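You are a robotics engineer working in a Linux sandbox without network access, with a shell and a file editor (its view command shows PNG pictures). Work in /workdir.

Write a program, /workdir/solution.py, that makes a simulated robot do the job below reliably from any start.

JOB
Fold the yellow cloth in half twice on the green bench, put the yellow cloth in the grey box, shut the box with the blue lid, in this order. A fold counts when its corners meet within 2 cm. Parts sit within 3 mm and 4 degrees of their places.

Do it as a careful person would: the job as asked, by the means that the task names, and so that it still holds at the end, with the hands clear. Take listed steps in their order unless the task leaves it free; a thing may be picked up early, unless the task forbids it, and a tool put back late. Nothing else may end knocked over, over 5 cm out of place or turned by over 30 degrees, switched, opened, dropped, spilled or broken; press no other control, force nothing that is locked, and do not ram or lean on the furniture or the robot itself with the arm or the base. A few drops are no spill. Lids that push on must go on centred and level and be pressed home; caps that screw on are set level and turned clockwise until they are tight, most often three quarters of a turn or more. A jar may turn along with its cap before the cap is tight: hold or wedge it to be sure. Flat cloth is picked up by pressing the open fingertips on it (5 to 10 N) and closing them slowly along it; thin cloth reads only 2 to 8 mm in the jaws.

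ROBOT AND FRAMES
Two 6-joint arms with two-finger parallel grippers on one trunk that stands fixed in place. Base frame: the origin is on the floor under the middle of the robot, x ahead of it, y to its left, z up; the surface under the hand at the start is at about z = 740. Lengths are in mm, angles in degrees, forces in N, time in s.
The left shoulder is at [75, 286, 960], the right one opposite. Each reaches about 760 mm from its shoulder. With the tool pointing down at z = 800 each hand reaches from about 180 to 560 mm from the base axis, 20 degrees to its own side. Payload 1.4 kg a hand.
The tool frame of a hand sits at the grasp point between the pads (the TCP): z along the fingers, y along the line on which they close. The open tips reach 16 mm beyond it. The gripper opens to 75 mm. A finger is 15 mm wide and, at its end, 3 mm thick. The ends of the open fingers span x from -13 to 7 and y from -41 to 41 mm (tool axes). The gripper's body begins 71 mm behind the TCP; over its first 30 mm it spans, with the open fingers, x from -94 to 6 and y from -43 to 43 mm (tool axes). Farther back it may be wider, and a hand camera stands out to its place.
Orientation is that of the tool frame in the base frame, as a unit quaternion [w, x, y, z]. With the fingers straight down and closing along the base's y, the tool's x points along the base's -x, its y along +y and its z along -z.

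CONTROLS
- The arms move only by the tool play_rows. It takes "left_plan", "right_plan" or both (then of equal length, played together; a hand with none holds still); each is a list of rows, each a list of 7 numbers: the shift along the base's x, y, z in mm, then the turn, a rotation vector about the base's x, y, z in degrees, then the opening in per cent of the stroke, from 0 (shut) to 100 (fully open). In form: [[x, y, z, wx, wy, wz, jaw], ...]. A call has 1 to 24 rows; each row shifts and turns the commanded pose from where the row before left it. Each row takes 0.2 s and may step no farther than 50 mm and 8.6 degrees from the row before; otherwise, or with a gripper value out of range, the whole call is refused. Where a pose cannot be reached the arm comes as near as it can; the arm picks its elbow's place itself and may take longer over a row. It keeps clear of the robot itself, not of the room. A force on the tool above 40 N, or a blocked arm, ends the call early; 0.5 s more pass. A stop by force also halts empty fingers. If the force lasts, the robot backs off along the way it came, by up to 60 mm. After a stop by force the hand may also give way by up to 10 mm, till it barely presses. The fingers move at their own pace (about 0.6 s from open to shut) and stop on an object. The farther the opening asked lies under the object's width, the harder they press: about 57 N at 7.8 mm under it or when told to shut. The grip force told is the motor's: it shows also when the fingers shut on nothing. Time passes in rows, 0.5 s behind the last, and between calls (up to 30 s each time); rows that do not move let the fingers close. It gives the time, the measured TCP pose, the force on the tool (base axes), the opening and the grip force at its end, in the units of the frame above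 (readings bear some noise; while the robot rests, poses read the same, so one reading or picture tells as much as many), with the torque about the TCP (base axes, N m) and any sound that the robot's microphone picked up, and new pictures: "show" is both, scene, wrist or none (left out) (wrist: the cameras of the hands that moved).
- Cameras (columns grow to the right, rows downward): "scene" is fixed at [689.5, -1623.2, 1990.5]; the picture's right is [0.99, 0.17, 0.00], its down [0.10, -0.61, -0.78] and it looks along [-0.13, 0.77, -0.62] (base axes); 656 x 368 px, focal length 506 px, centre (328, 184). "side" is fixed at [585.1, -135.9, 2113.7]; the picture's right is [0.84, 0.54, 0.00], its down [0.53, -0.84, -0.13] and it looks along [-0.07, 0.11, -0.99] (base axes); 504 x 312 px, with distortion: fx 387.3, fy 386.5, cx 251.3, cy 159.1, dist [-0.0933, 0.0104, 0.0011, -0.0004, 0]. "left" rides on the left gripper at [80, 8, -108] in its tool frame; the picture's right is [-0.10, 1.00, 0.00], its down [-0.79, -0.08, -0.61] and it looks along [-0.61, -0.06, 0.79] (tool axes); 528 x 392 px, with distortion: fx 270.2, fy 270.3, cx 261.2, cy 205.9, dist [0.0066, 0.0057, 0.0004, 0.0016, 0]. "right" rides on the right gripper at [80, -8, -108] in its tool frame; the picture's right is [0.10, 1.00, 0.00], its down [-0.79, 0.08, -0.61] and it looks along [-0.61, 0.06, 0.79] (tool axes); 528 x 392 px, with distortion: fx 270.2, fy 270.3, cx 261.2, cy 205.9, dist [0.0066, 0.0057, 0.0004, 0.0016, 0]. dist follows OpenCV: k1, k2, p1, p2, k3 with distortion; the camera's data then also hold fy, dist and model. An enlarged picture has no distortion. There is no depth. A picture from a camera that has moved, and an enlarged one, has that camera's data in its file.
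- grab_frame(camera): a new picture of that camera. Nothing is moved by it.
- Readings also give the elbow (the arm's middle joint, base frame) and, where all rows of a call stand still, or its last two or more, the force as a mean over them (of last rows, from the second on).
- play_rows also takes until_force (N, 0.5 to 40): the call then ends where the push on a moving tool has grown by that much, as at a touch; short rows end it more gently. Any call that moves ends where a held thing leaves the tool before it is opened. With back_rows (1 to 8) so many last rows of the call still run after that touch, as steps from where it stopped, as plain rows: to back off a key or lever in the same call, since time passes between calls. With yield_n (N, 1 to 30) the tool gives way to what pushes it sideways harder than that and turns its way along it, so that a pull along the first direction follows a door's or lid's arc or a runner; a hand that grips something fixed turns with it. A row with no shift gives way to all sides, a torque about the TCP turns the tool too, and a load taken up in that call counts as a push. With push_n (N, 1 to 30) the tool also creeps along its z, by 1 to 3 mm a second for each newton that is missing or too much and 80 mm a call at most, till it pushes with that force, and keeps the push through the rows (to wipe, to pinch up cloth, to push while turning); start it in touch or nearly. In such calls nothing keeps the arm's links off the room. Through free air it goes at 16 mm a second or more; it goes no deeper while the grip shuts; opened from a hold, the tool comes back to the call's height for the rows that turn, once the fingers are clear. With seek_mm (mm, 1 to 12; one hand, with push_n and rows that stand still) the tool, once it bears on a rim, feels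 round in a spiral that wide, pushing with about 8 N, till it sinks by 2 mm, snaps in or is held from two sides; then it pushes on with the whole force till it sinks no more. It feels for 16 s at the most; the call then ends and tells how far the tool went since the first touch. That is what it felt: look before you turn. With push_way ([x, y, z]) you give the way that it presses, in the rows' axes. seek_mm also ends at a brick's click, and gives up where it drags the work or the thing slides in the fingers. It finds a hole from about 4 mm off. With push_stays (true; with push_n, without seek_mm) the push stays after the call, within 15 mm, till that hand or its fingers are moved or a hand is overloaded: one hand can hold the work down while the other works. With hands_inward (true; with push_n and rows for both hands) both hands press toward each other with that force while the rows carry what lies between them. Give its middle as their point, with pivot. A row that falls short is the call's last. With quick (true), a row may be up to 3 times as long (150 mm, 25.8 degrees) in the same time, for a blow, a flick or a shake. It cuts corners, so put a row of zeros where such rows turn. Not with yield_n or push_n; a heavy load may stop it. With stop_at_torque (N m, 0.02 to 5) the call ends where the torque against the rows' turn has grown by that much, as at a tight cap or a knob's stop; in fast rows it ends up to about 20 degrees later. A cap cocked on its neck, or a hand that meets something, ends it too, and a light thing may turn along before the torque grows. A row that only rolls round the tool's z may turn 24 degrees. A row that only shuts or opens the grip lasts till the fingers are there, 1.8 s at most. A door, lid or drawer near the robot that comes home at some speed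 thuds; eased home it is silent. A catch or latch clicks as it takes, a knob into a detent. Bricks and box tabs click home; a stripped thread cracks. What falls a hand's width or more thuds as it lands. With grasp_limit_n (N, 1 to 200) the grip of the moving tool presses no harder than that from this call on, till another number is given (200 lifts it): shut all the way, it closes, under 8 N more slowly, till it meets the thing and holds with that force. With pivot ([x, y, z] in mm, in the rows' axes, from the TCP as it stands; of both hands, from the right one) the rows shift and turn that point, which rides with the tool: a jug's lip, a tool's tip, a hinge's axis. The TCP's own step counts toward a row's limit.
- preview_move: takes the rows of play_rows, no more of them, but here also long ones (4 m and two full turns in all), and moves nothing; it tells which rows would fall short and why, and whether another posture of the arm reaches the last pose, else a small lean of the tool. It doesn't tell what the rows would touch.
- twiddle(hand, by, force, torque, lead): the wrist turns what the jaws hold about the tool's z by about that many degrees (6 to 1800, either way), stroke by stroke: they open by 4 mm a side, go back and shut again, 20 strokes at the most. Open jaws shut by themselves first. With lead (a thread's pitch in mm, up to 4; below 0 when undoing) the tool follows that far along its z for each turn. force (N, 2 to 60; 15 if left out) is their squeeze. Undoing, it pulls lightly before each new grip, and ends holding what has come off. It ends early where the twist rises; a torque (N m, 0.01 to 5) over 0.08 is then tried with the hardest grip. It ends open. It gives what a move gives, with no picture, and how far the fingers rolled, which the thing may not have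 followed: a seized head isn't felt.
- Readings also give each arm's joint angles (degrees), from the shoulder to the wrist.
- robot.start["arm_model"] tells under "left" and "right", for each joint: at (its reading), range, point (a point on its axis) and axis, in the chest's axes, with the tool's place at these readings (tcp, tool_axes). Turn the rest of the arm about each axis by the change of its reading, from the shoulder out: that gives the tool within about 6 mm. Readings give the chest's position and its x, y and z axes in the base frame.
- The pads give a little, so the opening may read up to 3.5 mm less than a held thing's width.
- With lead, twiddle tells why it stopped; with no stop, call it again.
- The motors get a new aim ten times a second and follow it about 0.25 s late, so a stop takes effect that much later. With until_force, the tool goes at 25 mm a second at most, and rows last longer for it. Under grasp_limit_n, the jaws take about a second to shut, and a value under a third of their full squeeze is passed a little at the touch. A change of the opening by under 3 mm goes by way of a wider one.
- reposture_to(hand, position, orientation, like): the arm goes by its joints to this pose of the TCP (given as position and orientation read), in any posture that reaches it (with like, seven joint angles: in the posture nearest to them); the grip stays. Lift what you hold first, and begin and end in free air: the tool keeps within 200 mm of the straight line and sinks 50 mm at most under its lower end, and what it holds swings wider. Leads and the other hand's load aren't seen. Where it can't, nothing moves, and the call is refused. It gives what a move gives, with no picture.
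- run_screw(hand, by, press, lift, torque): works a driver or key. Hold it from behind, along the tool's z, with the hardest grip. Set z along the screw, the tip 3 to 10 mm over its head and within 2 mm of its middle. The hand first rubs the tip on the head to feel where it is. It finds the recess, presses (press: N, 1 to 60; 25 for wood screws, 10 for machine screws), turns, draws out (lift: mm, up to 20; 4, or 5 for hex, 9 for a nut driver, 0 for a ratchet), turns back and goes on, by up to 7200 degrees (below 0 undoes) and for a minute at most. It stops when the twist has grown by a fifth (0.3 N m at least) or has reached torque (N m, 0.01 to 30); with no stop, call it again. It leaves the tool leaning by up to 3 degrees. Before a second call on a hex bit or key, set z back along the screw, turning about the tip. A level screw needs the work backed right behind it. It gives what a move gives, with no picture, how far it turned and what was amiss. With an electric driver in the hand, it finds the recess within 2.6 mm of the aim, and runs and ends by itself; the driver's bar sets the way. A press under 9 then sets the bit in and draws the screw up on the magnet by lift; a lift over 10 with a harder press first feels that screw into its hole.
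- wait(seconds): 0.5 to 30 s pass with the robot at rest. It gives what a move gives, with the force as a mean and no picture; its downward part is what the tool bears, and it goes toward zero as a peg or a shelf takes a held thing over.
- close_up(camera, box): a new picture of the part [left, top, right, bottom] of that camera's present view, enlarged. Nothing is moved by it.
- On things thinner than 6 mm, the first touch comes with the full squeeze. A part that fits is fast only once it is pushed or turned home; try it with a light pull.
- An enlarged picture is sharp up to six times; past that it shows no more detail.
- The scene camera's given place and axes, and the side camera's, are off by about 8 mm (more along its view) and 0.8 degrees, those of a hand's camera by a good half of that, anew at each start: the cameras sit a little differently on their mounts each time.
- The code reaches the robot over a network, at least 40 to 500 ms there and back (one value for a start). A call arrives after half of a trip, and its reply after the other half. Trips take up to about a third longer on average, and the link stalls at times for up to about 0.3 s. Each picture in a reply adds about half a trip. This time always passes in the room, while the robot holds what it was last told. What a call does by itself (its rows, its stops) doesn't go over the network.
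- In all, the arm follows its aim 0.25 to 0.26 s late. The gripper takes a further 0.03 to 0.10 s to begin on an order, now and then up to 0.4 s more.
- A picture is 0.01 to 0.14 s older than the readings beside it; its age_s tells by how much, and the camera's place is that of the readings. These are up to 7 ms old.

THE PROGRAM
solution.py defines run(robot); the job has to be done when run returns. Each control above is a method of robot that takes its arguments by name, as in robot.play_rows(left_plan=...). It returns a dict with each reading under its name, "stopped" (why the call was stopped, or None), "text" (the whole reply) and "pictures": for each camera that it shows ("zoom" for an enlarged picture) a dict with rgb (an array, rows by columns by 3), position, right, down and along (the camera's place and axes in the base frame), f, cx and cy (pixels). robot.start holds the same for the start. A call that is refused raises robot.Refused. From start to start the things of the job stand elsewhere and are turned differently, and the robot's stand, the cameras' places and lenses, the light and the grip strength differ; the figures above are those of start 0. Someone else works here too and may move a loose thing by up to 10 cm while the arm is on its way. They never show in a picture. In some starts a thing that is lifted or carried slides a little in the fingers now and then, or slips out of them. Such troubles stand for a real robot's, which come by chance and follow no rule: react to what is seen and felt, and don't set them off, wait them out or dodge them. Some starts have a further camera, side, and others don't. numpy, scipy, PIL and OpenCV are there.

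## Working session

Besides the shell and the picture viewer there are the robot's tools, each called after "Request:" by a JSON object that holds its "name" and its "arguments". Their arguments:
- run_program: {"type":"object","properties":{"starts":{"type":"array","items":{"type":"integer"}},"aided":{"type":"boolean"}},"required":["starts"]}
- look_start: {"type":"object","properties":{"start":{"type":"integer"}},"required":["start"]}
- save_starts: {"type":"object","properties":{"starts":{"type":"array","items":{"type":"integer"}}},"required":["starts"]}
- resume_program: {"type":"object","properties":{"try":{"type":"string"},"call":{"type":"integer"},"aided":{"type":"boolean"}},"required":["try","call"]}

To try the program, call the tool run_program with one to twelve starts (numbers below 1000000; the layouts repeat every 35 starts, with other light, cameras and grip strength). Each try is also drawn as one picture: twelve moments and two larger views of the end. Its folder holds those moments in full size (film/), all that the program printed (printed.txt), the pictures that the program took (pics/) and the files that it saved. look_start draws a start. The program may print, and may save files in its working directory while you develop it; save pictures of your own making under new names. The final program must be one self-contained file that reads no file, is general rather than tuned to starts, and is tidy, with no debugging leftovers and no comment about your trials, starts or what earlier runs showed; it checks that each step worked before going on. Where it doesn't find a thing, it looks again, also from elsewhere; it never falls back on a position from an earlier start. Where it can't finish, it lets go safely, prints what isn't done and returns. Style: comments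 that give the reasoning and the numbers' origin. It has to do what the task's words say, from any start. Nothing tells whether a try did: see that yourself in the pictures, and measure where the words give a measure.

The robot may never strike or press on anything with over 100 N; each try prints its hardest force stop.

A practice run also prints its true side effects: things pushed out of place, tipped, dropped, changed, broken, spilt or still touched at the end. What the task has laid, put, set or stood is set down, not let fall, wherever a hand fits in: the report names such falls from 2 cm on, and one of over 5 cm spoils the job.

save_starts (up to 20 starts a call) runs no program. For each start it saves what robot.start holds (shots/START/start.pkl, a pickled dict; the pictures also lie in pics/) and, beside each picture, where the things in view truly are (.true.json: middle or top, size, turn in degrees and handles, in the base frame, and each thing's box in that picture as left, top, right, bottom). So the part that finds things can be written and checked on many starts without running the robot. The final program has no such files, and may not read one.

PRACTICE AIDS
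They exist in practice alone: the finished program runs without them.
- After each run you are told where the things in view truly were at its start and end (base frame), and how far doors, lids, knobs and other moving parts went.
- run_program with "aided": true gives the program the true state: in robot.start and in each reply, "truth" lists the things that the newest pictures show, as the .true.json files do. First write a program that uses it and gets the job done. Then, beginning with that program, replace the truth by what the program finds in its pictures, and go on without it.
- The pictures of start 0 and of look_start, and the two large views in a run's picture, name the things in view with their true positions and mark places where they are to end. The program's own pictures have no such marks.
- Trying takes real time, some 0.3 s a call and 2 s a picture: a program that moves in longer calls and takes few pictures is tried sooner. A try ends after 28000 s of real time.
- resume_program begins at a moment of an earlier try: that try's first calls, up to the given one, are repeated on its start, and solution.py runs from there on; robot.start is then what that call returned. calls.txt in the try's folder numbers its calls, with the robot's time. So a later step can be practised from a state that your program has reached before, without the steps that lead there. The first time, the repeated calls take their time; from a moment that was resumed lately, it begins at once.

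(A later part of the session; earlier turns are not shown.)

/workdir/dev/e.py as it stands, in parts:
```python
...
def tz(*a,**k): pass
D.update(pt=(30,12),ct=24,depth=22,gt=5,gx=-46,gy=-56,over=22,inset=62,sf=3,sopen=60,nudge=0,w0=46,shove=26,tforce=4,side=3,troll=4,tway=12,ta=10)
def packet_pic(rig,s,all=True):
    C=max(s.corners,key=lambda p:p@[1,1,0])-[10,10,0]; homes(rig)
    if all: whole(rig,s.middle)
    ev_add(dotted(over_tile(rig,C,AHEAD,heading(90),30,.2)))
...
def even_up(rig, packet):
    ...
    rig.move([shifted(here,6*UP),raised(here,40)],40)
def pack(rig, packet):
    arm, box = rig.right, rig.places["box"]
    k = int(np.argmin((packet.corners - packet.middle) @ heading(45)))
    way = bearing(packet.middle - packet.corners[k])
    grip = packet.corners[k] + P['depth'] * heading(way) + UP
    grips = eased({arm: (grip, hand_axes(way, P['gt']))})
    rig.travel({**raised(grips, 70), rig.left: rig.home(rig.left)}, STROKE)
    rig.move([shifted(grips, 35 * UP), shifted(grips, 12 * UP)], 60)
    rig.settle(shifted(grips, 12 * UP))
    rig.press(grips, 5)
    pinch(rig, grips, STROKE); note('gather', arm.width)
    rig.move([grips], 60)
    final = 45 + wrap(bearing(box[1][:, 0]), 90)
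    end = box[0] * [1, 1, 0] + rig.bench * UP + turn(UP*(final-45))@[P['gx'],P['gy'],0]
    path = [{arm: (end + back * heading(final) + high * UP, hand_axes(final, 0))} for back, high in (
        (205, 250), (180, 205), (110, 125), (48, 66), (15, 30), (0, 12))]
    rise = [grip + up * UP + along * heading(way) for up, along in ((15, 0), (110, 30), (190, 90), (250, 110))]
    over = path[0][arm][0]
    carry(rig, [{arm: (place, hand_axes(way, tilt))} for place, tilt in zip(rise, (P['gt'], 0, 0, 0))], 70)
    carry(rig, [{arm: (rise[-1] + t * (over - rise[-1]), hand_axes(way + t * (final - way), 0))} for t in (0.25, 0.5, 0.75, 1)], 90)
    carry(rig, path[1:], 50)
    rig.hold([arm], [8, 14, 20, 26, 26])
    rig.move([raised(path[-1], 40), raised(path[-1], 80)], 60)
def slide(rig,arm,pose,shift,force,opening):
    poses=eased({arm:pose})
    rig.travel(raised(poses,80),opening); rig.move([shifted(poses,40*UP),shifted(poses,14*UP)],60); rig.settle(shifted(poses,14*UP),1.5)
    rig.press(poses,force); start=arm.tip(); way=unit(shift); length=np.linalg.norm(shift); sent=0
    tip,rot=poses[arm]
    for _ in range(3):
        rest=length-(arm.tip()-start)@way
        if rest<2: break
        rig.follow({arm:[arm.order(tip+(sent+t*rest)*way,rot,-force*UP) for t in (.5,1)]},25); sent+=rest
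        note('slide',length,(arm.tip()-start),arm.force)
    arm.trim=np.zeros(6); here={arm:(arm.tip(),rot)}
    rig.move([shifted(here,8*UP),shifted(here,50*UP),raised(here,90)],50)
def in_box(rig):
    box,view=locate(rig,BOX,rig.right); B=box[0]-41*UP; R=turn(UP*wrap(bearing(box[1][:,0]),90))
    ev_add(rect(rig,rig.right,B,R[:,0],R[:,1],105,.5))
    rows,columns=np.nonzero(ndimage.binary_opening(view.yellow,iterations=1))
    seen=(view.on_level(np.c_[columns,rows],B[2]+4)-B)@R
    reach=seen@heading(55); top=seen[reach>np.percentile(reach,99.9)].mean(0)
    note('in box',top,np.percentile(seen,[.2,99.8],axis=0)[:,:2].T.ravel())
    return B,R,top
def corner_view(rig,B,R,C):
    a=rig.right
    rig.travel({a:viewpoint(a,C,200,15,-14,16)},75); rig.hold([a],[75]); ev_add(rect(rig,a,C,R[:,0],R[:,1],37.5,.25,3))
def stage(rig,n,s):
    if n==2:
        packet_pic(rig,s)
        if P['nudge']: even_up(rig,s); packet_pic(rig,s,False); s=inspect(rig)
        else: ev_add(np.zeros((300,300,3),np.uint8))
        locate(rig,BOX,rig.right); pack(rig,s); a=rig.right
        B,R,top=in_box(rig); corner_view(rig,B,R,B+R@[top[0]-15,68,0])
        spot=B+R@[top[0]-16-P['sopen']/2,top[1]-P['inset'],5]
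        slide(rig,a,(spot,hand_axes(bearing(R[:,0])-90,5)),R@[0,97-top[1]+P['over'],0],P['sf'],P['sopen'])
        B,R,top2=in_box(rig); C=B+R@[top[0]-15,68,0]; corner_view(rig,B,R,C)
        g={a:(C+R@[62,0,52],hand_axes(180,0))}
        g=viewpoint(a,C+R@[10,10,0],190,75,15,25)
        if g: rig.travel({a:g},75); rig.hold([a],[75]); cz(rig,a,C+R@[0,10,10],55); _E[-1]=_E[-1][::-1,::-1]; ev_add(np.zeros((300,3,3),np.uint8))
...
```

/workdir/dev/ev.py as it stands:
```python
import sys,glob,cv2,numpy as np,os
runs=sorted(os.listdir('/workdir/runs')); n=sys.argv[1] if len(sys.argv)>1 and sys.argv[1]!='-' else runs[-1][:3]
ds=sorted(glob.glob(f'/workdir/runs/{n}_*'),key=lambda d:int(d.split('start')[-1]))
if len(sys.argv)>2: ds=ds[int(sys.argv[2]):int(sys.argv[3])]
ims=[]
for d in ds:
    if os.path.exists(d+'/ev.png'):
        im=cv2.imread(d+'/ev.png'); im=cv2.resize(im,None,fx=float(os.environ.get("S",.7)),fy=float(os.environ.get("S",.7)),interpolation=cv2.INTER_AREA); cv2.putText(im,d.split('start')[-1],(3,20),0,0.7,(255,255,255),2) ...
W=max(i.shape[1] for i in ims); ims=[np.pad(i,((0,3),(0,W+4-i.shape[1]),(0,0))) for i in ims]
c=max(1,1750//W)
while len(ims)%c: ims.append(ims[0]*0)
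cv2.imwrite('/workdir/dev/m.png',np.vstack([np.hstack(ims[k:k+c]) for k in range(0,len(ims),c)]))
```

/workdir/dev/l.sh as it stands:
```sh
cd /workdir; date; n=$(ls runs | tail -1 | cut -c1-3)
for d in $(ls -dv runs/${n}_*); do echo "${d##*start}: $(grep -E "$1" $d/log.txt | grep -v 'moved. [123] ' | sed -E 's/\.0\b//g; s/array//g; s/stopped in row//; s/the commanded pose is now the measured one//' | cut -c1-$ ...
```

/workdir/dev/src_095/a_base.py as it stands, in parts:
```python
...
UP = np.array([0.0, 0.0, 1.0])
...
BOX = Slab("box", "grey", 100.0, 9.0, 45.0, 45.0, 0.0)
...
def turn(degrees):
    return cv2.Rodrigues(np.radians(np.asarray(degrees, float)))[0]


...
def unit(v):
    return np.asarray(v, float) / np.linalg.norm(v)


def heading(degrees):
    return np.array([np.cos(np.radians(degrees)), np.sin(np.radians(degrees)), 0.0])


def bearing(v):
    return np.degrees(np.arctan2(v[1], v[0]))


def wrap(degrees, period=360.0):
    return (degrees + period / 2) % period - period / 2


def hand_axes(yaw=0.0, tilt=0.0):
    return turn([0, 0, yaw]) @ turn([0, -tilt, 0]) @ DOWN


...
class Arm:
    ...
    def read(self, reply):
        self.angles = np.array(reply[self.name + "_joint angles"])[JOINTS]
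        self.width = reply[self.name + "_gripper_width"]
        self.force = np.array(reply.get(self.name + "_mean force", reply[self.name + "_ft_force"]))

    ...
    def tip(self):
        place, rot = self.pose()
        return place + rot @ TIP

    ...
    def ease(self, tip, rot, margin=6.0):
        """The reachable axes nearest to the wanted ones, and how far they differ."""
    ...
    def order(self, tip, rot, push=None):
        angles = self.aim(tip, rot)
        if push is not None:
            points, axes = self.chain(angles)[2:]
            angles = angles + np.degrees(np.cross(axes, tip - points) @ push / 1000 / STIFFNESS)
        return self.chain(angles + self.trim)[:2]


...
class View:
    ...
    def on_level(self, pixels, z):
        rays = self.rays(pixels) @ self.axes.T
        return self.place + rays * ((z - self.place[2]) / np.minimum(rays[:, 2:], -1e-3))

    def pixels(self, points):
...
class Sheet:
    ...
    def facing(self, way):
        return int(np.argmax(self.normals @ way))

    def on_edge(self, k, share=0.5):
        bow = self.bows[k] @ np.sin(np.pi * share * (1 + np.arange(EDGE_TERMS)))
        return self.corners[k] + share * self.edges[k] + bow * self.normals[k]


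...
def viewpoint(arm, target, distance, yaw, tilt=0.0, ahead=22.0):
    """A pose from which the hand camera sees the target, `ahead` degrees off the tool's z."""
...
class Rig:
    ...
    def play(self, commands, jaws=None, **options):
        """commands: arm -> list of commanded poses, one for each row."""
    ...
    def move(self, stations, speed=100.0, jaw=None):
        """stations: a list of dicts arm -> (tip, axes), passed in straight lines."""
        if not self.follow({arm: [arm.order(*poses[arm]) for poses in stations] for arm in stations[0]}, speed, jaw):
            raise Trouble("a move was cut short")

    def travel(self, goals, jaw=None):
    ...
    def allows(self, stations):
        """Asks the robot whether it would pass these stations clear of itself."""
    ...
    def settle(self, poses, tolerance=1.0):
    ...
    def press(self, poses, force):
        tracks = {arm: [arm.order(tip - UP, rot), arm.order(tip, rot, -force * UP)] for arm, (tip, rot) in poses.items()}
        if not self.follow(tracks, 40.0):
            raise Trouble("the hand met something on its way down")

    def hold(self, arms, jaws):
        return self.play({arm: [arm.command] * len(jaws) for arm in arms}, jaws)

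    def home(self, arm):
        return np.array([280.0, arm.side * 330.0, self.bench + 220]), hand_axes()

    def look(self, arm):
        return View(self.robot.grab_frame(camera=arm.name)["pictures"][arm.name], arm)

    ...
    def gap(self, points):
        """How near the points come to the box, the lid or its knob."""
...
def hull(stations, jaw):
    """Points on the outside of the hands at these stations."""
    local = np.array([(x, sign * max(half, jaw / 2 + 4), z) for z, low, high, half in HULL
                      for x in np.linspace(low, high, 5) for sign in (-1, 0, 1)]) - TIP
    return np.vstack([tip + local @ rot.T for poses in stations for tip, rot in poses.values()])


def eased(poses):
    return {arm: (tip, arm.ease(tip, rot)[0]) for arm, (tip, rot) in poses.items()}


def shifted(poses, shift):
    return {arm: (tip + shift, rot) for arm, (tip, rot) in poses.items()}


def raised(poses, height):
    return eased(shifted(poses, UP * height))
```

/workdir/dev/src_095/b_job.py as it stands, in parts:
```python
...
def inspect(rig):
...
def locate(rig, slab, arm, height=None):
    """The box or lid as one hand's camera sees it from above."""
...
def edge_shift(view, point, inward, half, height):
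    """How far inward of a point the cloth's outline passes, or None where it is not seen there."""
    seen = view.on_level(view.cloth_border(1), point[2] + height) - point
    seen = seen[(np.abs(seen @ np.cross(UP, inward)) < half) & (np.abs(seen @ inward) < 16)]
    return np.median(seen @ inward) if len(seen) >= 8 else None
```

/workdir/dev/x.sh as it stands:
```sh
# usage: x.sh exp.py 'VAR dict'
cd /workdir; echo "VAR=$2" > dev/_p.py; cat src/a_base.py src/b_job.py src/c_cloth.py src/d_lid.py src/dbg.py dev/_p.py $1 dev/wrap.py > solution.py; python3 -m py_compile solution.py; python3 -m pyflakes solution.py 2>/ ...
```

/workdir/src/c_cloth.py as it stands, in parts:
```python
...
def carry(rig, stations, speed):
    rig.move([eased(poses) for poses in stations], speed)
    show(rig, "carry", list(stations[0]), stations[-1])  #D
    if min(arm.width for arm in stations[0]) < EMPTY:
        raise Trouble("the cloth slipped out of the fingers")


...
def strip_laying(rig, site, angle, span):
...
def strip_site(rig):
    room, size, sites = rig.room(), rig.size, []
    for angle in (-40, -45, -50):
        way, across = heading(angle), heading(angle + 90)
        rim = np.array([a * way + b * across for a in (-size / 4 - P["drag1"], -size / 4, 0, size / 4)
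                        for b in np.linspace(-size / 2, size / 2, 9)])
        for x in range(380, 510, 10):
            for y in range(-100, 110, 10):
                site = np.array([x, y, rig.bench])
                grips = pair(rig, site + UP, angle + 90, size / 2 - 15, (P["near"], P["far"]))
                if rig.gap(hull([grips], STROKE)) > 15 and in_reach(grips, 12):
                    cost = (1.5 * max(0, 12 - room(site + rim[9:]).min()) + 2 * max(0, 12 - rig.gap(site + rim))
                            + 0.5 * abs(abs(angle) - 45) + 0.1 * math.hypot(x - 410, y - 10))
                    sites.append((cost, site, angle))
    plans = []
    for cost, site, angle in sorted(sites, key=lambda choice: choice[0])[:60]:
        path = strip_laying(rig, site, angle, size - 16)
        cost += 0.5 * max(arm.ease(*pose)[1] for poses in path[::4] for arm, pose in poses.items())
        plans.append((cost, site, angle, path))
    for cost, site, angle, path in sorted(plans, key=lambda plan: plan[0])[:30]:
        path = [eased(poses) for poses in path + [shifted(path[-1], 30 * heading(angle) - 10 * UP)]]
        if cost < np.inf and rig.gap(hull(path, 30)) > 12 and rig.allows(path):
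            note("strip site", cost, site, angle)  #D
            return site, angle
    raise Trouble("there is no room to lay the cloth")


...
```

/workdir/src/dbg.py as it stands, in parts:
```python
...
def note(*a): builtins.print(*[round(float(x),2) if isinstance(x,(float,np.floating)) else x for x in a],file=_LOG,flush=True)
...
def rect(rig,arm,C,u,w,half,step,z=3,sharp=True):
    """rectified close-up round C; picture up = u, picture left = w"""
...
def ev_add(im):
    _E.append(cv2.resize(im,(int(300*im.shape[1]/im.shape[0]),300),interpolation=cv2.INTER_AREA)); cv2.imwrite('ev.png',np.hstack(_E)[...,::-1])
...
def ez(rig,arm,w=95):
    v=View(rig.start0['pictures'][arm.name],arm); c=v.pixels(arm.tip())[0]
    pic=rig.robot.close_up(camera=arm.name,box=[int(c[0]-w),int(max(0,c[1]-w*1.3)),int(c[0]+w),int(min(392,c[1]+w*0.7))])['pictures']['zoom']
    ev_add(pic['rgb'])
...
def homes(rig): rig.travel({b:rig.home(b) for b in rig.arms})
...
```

View /workdir/dev/m.png

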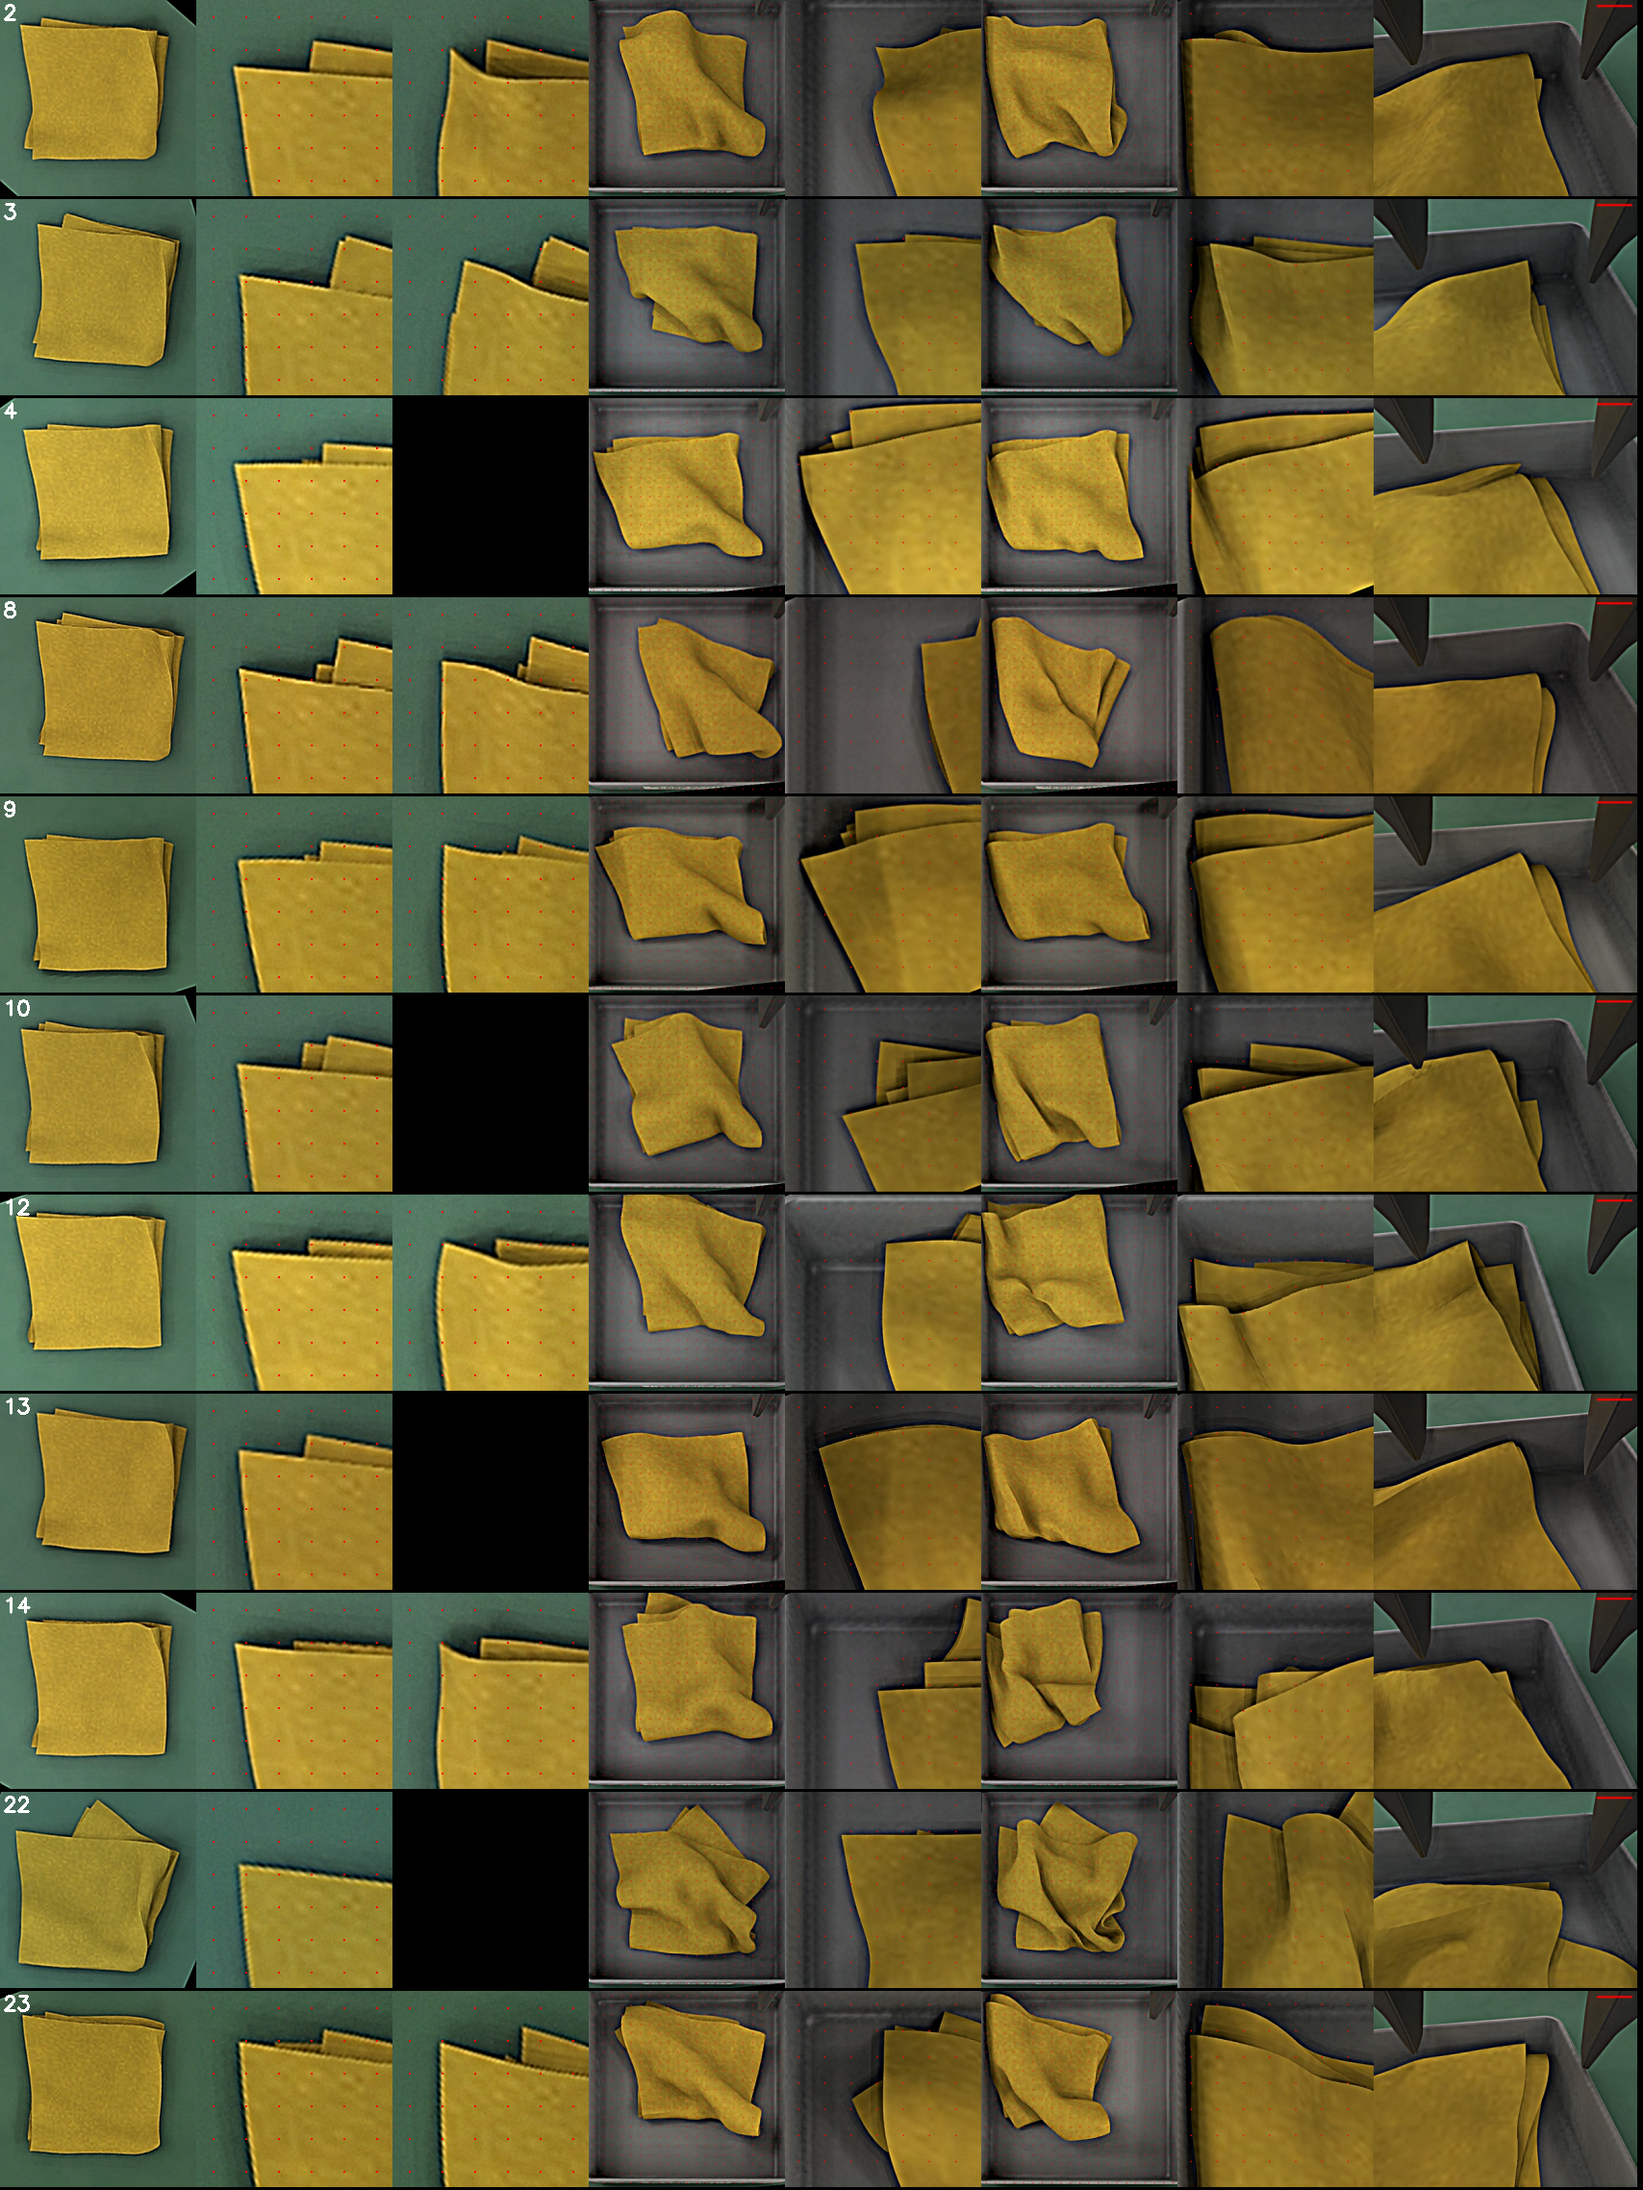

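```bash
cd /workdir && python3 - <<'EOF'
s=open('src/c_cloth.py').read()
s=s.replace('''    for cost, site, angle in sorted(sites, key=lambda choice: choice[0])[:60]:
        path = strip_laying(rig, site, angle, size - 16)
        cost += 0.5 * max(arm.ease(*pose)[1] for poses in path[::4] for arm, pose in poses.items())
        plans.append((cost, site, angle, path))
    for cost, site, angle, path in sorted(plans, key=lambda plan: plan[0])[:30]:
        path = [eased(poses) for poses in path + [shifted(path[-1], 30 * heading(angle) - 10 * UP)]]
        if cost < np.inf and rig.gap(hull(path, 30)) > 12 and rig.allows(path):
''','''    for cost, site, angle in sorted(sites, key=lambda choice: choice[0]):
        path = strip_laying(rig, site, angle, size - 16)
        path.append(shifted(path[-1], 30 * heading(angle) - 10 * UP))
        strain = max(arm.ease(*pose)[1] for poses in path[::5] for arm, pose in poses.items())
        if strain < np.inf:
            plans.append((cost + 0.5 * strain, site, angle, path))
        if len(plans) == 60:
            break
    for cost, site, angle, path in sorted(plans, key=lambda plan: plan[0]):
        path = [eased(poses) for poses in path]
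        if rig.gap(hull(path, 30)) > 12 and rig.allows(path):
''')
open('src/c_cloth.py','w').write(s)
e=open('dev/e.py').read()
a=e.index('def pack('); b=e.index('def slide(')
e=e[:a]+'''D.update(edge='S',pw=50,pforce=5,comb=100,ptilt=15,wall=55,plow=4)
def edge_pose(arm,pin,inward,yaw,jaw,high=0):
    roll=math.degrees(math.asin(P['plow']/max(jaw,28)))
    return {arm:(pin-jaw/2*inward+high*UP,turn(roll*np.cross(inward,UP))@hand_axes(yaw,P['ptilt']))}
def pack(rig, packet):
    arm, box = rig.right, rig.places["box"]; S=P['edge']=='S'; w=P['pw']
    k=packet.facing(heading(-90 if S else 180)); inward=unit(packet.normals[k-2]-packet.normals[k])
    yaw=bearing(inward)+(-90 if S else 90); point=packet.on_edge(k)
    pin=point+(w-6)*inward+2*UP
    at=lambda jaw,high=0: eased(edge_pose(arm,pin,inward,yaw,jaw,high))
    rig.travel({**at(w,70), rig.left: rig.home(rig.left)}, w)
    rig.move([at(w,30)],60); rig.settle(at(w,30),2)
    shift=edge_shift(rig.look(arm),point,inward,25,2); note('edge again',shift,arm.ease(*edge_pose(arm,pin,inward,yaw,w)[arm])[1])
    pin=pin+(shift or 0)*inward
    rig.move([at(w,12)],60); rig.settle(at(w,12))
    rig.press(at(w),P['pforce'])
    jaws=list(np.linspace(w,0,2+w//5)[1:])+[0,0]
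    rig.play({arm:[arm.order(*at(max(j,8))[arm],-P['pforce']*UP+2*inward) for j in jaws]},jaws)
    note('gather',arm.width,arm.tip()-pin); arm.trim=np.zeros(6); ez(rig,arm,80)
    grip=at(8)[arm][0]; rig.move([at(8)],60)
    final=wrap(bearing(box[1][:,0]),90); way=heading(final+(-90 if S else 90))
    end=box[0]*[1,1,0]+(rig.bench+4)*UP+(97-P['wall'])*way; T=P['ptilt']; c=P['comb']
    pose=lambda place,y:{arm:(place,hand_axes(y,T))}
    stations=((190,c+20),(152,c),(95,c-22),(45,45),(15,24),(0,14)) if c else ((130,190),(135,125),(105,85),(55,48),(20,26),(0,14))
    path=[pose(end-back*way+high*UP,final) for back,high in stations]
    rise=[grip+up*UP+along*inward for up,along in ((15,0),(70,10),(stations[0][1]+4,30))]
    over=path[0][arm][0]
    carry(rig,[pose(p,yaw) for p in rise],70); note('gather lifted',arm.width)
    carry(rig,[pose(rise[-1]+t*(over-rise[-1]),yaw+t*(final-yaw)) for t in (.25,.5,.75,1)],80)
    zoom(rig,'scene',over-60*UP,130)
    carry(rig,path[1:],50)
    jaws=[10,15,20,26,32,36,36]; last=path[-1][arm][0]
    track=[eased(pose(last+(j-8)/2*way-4*UP,final)) for j in jaws]
    rig.play({arm:[arm.order(*p[arm]) for p in track]},jaws)
    rig.move([raised(track[-1],40),raised(track[-1],80)],60)
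def zoom(rig,cam,C,mm):
    p=rig.start0['pictures'][cam]; c=View(p).pixels(C)[0]; r=mm*p['f']/np.linalg.norm(C-p['position'])
    ev_add(rig.robot.close_up(camera=cam,box=[int(c[0]-r*.8),int(c[1]-r*.8),int(c[0]+r*.8),int(c[1]+r*.8)])['pictures']['zoom']['rgb'])
'''+e[b:]
a=e.index('def in_box(')
e=e[:a]+'''def in_box(rig):
    box,view=locate(rig,BOX,rig.right); B=box[0]-41*UP; R=turn(UP*(wrap(bearing(box[1][:,0]),90)-(0 if P['edge']=='S' else 90)))
    ev_add(rect(rig,rig.right,B,R[:,0],R[:,1],105,.5))
    rows,columns=np.nonzero(ndimage.binary_opening(view.yellow,iterations=1))
    seen=(view.on_level(np.c_[columns,rows],B[2]+4)-B)@R
    reach=seen@heading(55); top=seen[reach>np.percentile(reach,99.9)].mean(0)
    note('in box',top,np.percentile(seen,[.2,99.8],axis=0)[:,:2].T.ravel())
    return B,R,top
def corner_view(rig,B,R,C):
    a=rig.right
    rig.travel({a:viewpoint(a,C,200,15,-14,16)},75); rig.hold([a],[75]); ev_add(rect(rig,a,C,R[:,0],R[:,1],37.5,.25,3))
def stage(rig,n,s):
    if n==2:
        packet_pic(rig,s,False)
        even_up(rig,s); packet_pic(rig,s,False); s=inspect(rig)
        even_up(rig,s); packet_pic(rig,s,False); s=inspect(rig)
        locate(rig,BOX,rig.right); pack(rig,s); a=rig.right
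        B,R,top=in_box(rig)
        spot=B+R@[top[0]-16-P['sopen']/2,top[1]-P['inset'],5]
        slide(rig,a,(spot,hand_axes(bearing(R[:,0])+(-90 if P['edge']=='S' else 90),5)),R@[0,97-top[1]+P['over'],0],P['sf'],P['sopen'])
        B,R,top2=in_box(rig); C=B+R@[top[0]-15,68,0]; corner_view(rig,B,R,C)
        homes(rig); raise Done
'''
e=e.replace("over=22,inset=62","over=22,inset=75")
open('dev/e.py','w').write(e)
EOF
bash dev/x.sh dev/e.py "{1:dict(),2:dict(pw=64,w0=40),3:dict(w0=40,shove=30),4:dict(pw=64,ta=5),8:dict(comb=0,ta=5,w0=40),9:dict(comb=0,pw=64,tway=25),10:dict(comb=0,tway=25,w0=40),12:dict(comb=0,pw=64,shove=34),13:dict(edge='C',comb=0,tway=0),14:dict(edge='C',comb=0,pw=64,tway=0,w0=40),22:dict(edge='C',ta=18),23:dict(edge='C',pw=64,ta=18,w0=40)}"
```

```text
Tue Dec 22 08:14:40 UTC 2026
```

Request:
{"name": "run_program", "arguments": {"starts": [1,2,3,4,8,9,10,12,13,14,22,23], "aided": true}}

```text
start 1: the program ran to its end; ended at 244 s after 148 calls; force stops 0; side effects: none; picture: runs/101_start1/film.png
truly, at the start (base frame, mm): yellow cloth middle [479.0, -72.0, 741.0]; green bench top [599.0, -50.0, 740.0], turned -90.0 degrees; box top [450.0, -370.0, 744.0], turned -90.0 degrees; blue lid middle [436.0, 246.0, 758.0], turned 1.0 degrees; grey box middle [450.0, -370.0, 762.0], turned -90.0 degrees
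truly, at the end (base frame, mm): yellow cloth middle [444.0, -352.0, 749.0]; green bench top [599.0, -50.0, 740.0], turned -90.0 degrees; box top [450.0, -370.0, 744.0], turned -90.0 degrees; blue lid middle [436.0, 246.0, 758.0], turned 1.0 degrees; grey box middle [450.0, -370.0, 762.0], turned -90.0 degrees

start 2: the program ran to its end; ended at 231 s after 151 calls; force stops 0; side effects: none; picture: runs/101_start2/film.png
truly, at the start (base frame, mm): yellow cloth middle [447.0, -26.0, 741.0]; green bench top [549.0, -50.0, 740.0], turned -90.0 degrees; box top [400.0, -370.0, 744.0], turned -90.0 degrees; blue lid middle [412.0, 326.0, 758.0], turned -103.0 degrees; grey box middle [400.0, -370.0, 762.0], turned -90.0 degrees
truly, at the end (base frame, mm): yellow cloth middle [400.0, -353.0, 752.0]; green bench top [549.0, -50.0, 740.0], turned -90.0 degrees; box top [400.0, -370.0, 744.0], turned -90.0 degrees; blue lid middle [412.0, 326.0, 758.0], turned -103.0 degrees; grey box middle [400.0, -370.0, 762.0], turned -90.0 degrees

start 3: the program ran to its end; ended at 251 s after 147 calls; force stops 0; side effects: none; picture: runs/101_start3/film.png
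truly, at the start (base frame, mm): yellow cloth middle [392.0, 21.0, 741.0]; green bench top [549.0, 0.0, 740.0], turned -90.0 degrees; box top [400.0, -320.0, 744.0], turned -90.0 degrees; blue lid middle [432.0, 356.0, 758.0], turned 54.0 degrees; grey box middle [400.0, -320.0, 762.0], turned -90.0 degrees
truly, at the end (base frame, mm): yellow cloth middle [401.0, -300.0, 751.0]; green bench top [549.0, 0.0, 740.0], turned -90.0 degrees; box top [400.0, -320.0, 744.0], turned -90.0 degrees; blue lid middle [432.0, 356.0, 758.0], turned 54.0 degrees; grey box middle [400.0, -320.0, 762.0], turned -90.0 degrees

start 4: the program ran to its end; ended at 252 s after 147 calls; force stops 0; side effects: none; picture: runs/101_start4/film.png
truly, at the start (base frame, mm): yellow cloth middle [375.0, 2.0, 741.0]; green bench top [549.0, 0.0, 740.0], turned -90.0 degrees; box top [400.0, -320.0, 744.0], turned -90.0 degrees; blue lid middle [519.0, 420.0, 758.0], turned 106.0 degrees; grey box middle [400.0, -320.0, 762.0], turned -90.0 degrees
truly, at the end (base frame, mm): yellow cloth middle [404.0, -305.0, 751.0]; green bench top [549.0, 0.0, 740.0], turned -90.0 degrees; box top [400.0, -320.0, 744.0], turned -90.0 degrees; blue lid middle [519.0, 420.0, 758.0], turned 106.0 degrees; grey box middle [400.0, -320.0, 762.0], turned -90.0 degrees

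start 8: the program ran to its end; ended at 242 s after 146 calls; force stops 0; side effects: none; picture: runs/101_start8/film.png
truly, at the start (base frame, mm): yellow cloth middle [514.0, -42.0, 741.0]; green bench top [649.0, -50.0, 740.0], turned -90.0 degrees; box top [500.0, -370.0, 744.0], turned -90.0 degrees; blue lid middle [570.0, 317.0, 758.0], turned 94.0 degrees; grey box middle [500.0, -370.0, 762.0], turned -90.0 degrees
truly, at the end (base frame, mm): yellow cloth middle [488.0, -353.0, 752.0]; green bench top [649.0, -50.0, 740.0], turned -90.0 degrees; box top [500.0, -370.0, 744.0], turned -90.0 degrees; blue lid middle [570.0, 317.0, 758.0], turned 94.0 degrees; grey box middle [500.0, -370.0, 762.0], turned -90.0 degrees

start 9: the program ran to its end; ended at 243 s after 148 calls; force stops 0; side effects: none; picture: runs/101_start9/film.png
truly, at the start (base frame, mm): yellow cloth middle [396.0, -46.0, 741.0]; green bench top [549.0, 0.0, 740.0], turned -90.0 degrees; box top [400.0, -320.0, 744.0], turned -90.0 degrees; blue lid middle [459.0, 301.0, 758.0], turned -161.0 degrees; grey box middle [400.0, -320.0, 762.0], turned -90.0 degrees
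truly, at the end (base frame, mm): yellow cloth middle [386.0, -310.0, 750.0]; green bench top [549.0, 0.0, 740.0], turned -90.0 degrees; box top [400.0, -320.0, 744.0], turned -90.0 degrees; blue lid middle [459.0, 301.0, 758.0], turned -161.0 degrees; grey box middle [400.0, -320.0, 762.0], turned -90.0 degrees

start 10: the program ran to its end; ended at 296 s after 154 calls; force stops 0; side effects: none; picture: runs/101_start10/film.png
truly, at the start (base frame, mm): yellow cloth middle [380.0, -56.0, 741.0]; green bench top [549.0, -50.0, 740.0], turned -90.0 degrees; box top [400.0, -370.0, 744.0], turned -90.0 degrees; blue lid middle [454.0, 301.0, 758.0], turned 178.0 degrees; grey box middle [400.0, -370.0, 762.0], turned -90.0 degrees
truly, at the end (base frame, mm): yellow cloth middle [394.0, -352.0, 752.0]; green bench top [549.0, -50.0, 740.0], turned -90.0 degrees; box top [400.0, -370.0, 744.0], turned -90.0 degrees; blue lid middle [454.0, 301.0, 758.0], turned 178.0 degrees; grey box middle [400.0, -370.0, 762.0], turned -90.0 degrees

start 12: the program ran to its end; ended at 243 s after 148 calls; force stops 0; side effects: none; picture: runs/101_start12/film.png
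truly, at the start (base frame, mm): yellow cloth middle [458.0, -19.0, 741.0]; green bench top [599.0, 0.0, 740.0], turned -90.0 degrees; box top [450.0, -320.0, 744.0], turned -90.0 degrees; blue lid middle [472.0, 371.0, 758.0], turned 111.0 degrees; grey box middle [450.0, -320.0, 762.0], turned -90.0 degrees
truly, at the end (base frame, mm): yellow cloth middle [444.0, -311.0, 752.0]; green bench top [599.0, 0.0, 740.0], turned -90.0 degrees; box top [450.0, -320.0, 744.0], turned -90.0 degrees; blue lid middle [472.0, 371.0, 758.0], turned 111.0 degrees; grey box middle [450.0, -320.0, 762.0], turned -90.0 degrees

start 13: the program ran to its end; ended at 267 s after 156 calls; force stops 0; side effects: none; picture: runs/101_start13/film.png
truly, at the start (base frame, mm): yellow cloth middle [426.0, -17.0, 741.0]; green bench top [599.0, 0.0, 740.0], turned -90.0 degrees; box top [450.0, -320.0, 744.0], turned -90.0 degrees; blue lid middle [504.0, 355.0, 758.0], turned 124.0 degrees; grey box middle [450.0, -320.0, 762.0], turned -90.0 degrees
truly, at the end (base frame, mm): yellow cloth middle [467.0, -330.0, 750.0]; green bench top [599.0, 0.0, 740.0], turned -90.0 degrees; box top [450.0, -320.0, 744.0], turned -90.0 degrees; blue lid middle [504.0, 355.0, 758.0], turned 124.0 degrees; grey box middle [450.0, -320.0, 762.0], turned -90.0 degrees

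start 14: the program ran to its end; ended at 248 s after 146 calls; force stops 0; side effects: none; picture: runs/101_start14/film.png
truly, at the start (base frame, mm): yellow cloth middle [416.0, -40.0, 741.0]; green bench top [549.0, -50.0, 740.0], turned -90.0 degrees; box top [400.0, -370.0, 744.0], turned -90.0 degrees; blue lid middle [440.0, 389.0, 758.0], turned -97.0 degrees; grey box middle [400.0, -370.0, 762.0], turned -90.0 degrees
truly, at the end (base frame, mm): yellow cloth middle [431.0, -369.0, 755.0]; green bench top [549.0, -50.0, 740.0], turned -90.0 degrees; box top [400.0, -370.0, 744.0], turned -90.0 degrees; blue lid middle [440.0, 389.0, 758.0], turned -97.0 degrees; grey box middle [400.0, -370.0, 762.0], turned -90.0 degrees

start 22: the program ran to its end; ended at 263 s after 153 calls; force stops 0; side effects: none; picture: runs/101_start22/film.png
truly, at the start (base frame, mm): yellow cloth middle [412.0, -37.0, 741.0]; green bench top [549.0, -50.0, 740.0], turned -90.0 degrees; box top [400.0, -370.0, 744.0], turned -90.0 degrees; blue lid middle [371.0, 266.0, 758.0], turned 139.0 degrees; grey box middle [400.0, -370.0, 762.0], turned -90.0 degrees
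truly, at the end (base frame, mm): yellow cloth middle [416.0, -377.0, 756.0]; green bench top [549.0, -50.0, 740.0], turned -90.0 degrees; box top [400.0, -370.0, 744.0], turned -90.0 degrees; blue lid middle [371.0, 266.0, 758.0], turned 139.0 degrees; grey box middle [400.0, -370.0, 762.0], turned -90.0 degrees

start 23: the program ran to its end; ended at 301 s after 151 calls; force stops 0; side effects: none; picture: runs/101_start23/film.png
truly, at the start (base frame, mm): yellow cloth middle [369.0, -37.0, 741.0]; green bench top [549.0, -50.0, 740.0], turned -90.0 degrees; box top [400.0, -370.0, 744.0], turned -90.0 degrees; blue lid middle [507.0, 324.0, 758.0], turned 144.0 degrees; grey box middle [400.0, -370.0, 762.0], turned -90.0 degrees
truly, at the end (base frame, mm): yellow cloth middle [420.0, -368.0, 755.0]; green bench top [549.0, -50.0, 740.0], turned -90.0 degrees; box top [400.0, -370.0, 744.0], turned -90.0 degrees; blue lid middle [507.0, 324.0, 758.0], turned 144.0 degrees; grey box middle [400.0, -370.0, 762.0], turned -90.0 degrees
```

```bash
cd /workdir && W=60 bash dev/l.sh 'TROUBLE|^extents|^gather|in box|STOPPED|grey box' | cut -c1-420; S=.66 X=2400 python3 dev/ev.py - 0 12
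```

```text
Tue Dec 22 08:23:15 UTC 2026
1: extents [118, 114] 3.7 2.8|gather 3.4 [3.8 1.9 5.1]|gather lifted 3.4|in box [56.1 80.9  4. ] [-81.9  76.2 -78.8  94. ]|in box [72.1 91.4  4. ] [-83.5  78.  -57.2  94. ]|
2: extents [118, 117] 5 2.8|gather 3.5 [-0.8 -2.8  1.5]|gather lifted 3.3|in box [66.  71.4  4. ] [-81.6  83.9 -80.7  70.8]|in box [69.4 96.3  4. ] [-79.7  83.9 -63.4  96.3]|
3: extents [119, 113] 3.8 3.6|gather 3.1 [ 2.9 -2.7  1.4]|gather lifted 2.9|in box [63.5 82.5  4. ] [-82.4  81.9 -72.8  90.7]|in box [64.4 96.3  4. ] [-82.8  89.8 -60.9  96.7]|
4: extents [118, 113] 3.7 3.6|gather 3.6 [-1.3 -5.  -0. ]|gather lifted 3.6|in box [74.8 62.7  4. ] [-75.2  77.8 -82.4  70.5]|in box [76.5 94.6  4. ] [-73.7  89.6 -70.9  94.5]|
8: extents [115, 118] 3.5 2.7|gather 4 [-2.  -2.8  0.9]|gather lifted 3.9|in box [42.6 90.6  4. ] [-90.2  79.4 -71.   90.7]|in box [56. 91.  4.] [-91.   79.5 -64.4  93.4]|
9: extents [124, 115] 3.5 3.7|gather 4.3 [5.9 3.3 6.2]|gather lifted 4.3|in box [58.8 61.6  4. ] [-94.6  69.  -94.6  64.4]|in box [50.5 93.4  4. ] [-94.4  68.2 -70.9  92.6]|
10: extents [118, 114] 4.5 2.6|gather 3.5 [-0.2 -0.3  3.4]|gather lifted 3.5|in box [58.5 72.   4. ] [-88.5  79.  -80.1  72. ]|in box [57.7 95.7  4. ] [-88.3  74.4 -63.2  95.7]|
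12: extents [118, 112] 4.6 3.5|gather 4.8 [4.6 0.4 4.4]|gather lifted 4.8|in box [62.8 65.2  4. ] [-89.1  78.  -97.2  64.7]|in box [61.5 97.9  4. ] [-89.1  78.4 -81.4  97.3]|
13: extents [117, 119] 3.4 4.5|gather 6.5 [-0.5  4.9  3.3]|gather lifted 5.5|in box [63.4 88.5  4. ] [-67.7  86.5 -73.8  89.3]|in box [ 61.7 104.8   4. ] [-68.3  90.8 -66.8 103.7]|
14: extents [119, 113] 4.7 3.3|gather 3.6 [0.3 3.6 3.2]|gather lifted 3.5|in box [70.6 52.5  4. ] [-80.9  75.4 -82.   75.1]|in box [ 50.6 108.1   4. ] [-70.9  77.2 -40.8 107.4]|
22: STOPPED 96 [' 11 (right hand): the held thing left the tool;|extents [128, 126] 3.8 3|gather 3.7 [-2.7  2.6  2. ]|gather lifted 3.7|in box [52.6 86.2  4. ] [-69.7  78.1 -66.2  88.2]|in box [ 52.6 102.6   4. ] [-68.2  82.7 -54.9 101.4]|
23: extents [117, 114] 4.7 3.4|gather 3.9 [-2.8 -0.7  2. ]|gather lifted 4|in box [51.6 73.2  4. ] [-73.2  72.7 -70.4  76.2]|in box [ 46.2 112.4   4. ] [-78.4  75.8 -61.5 114.4]|
```

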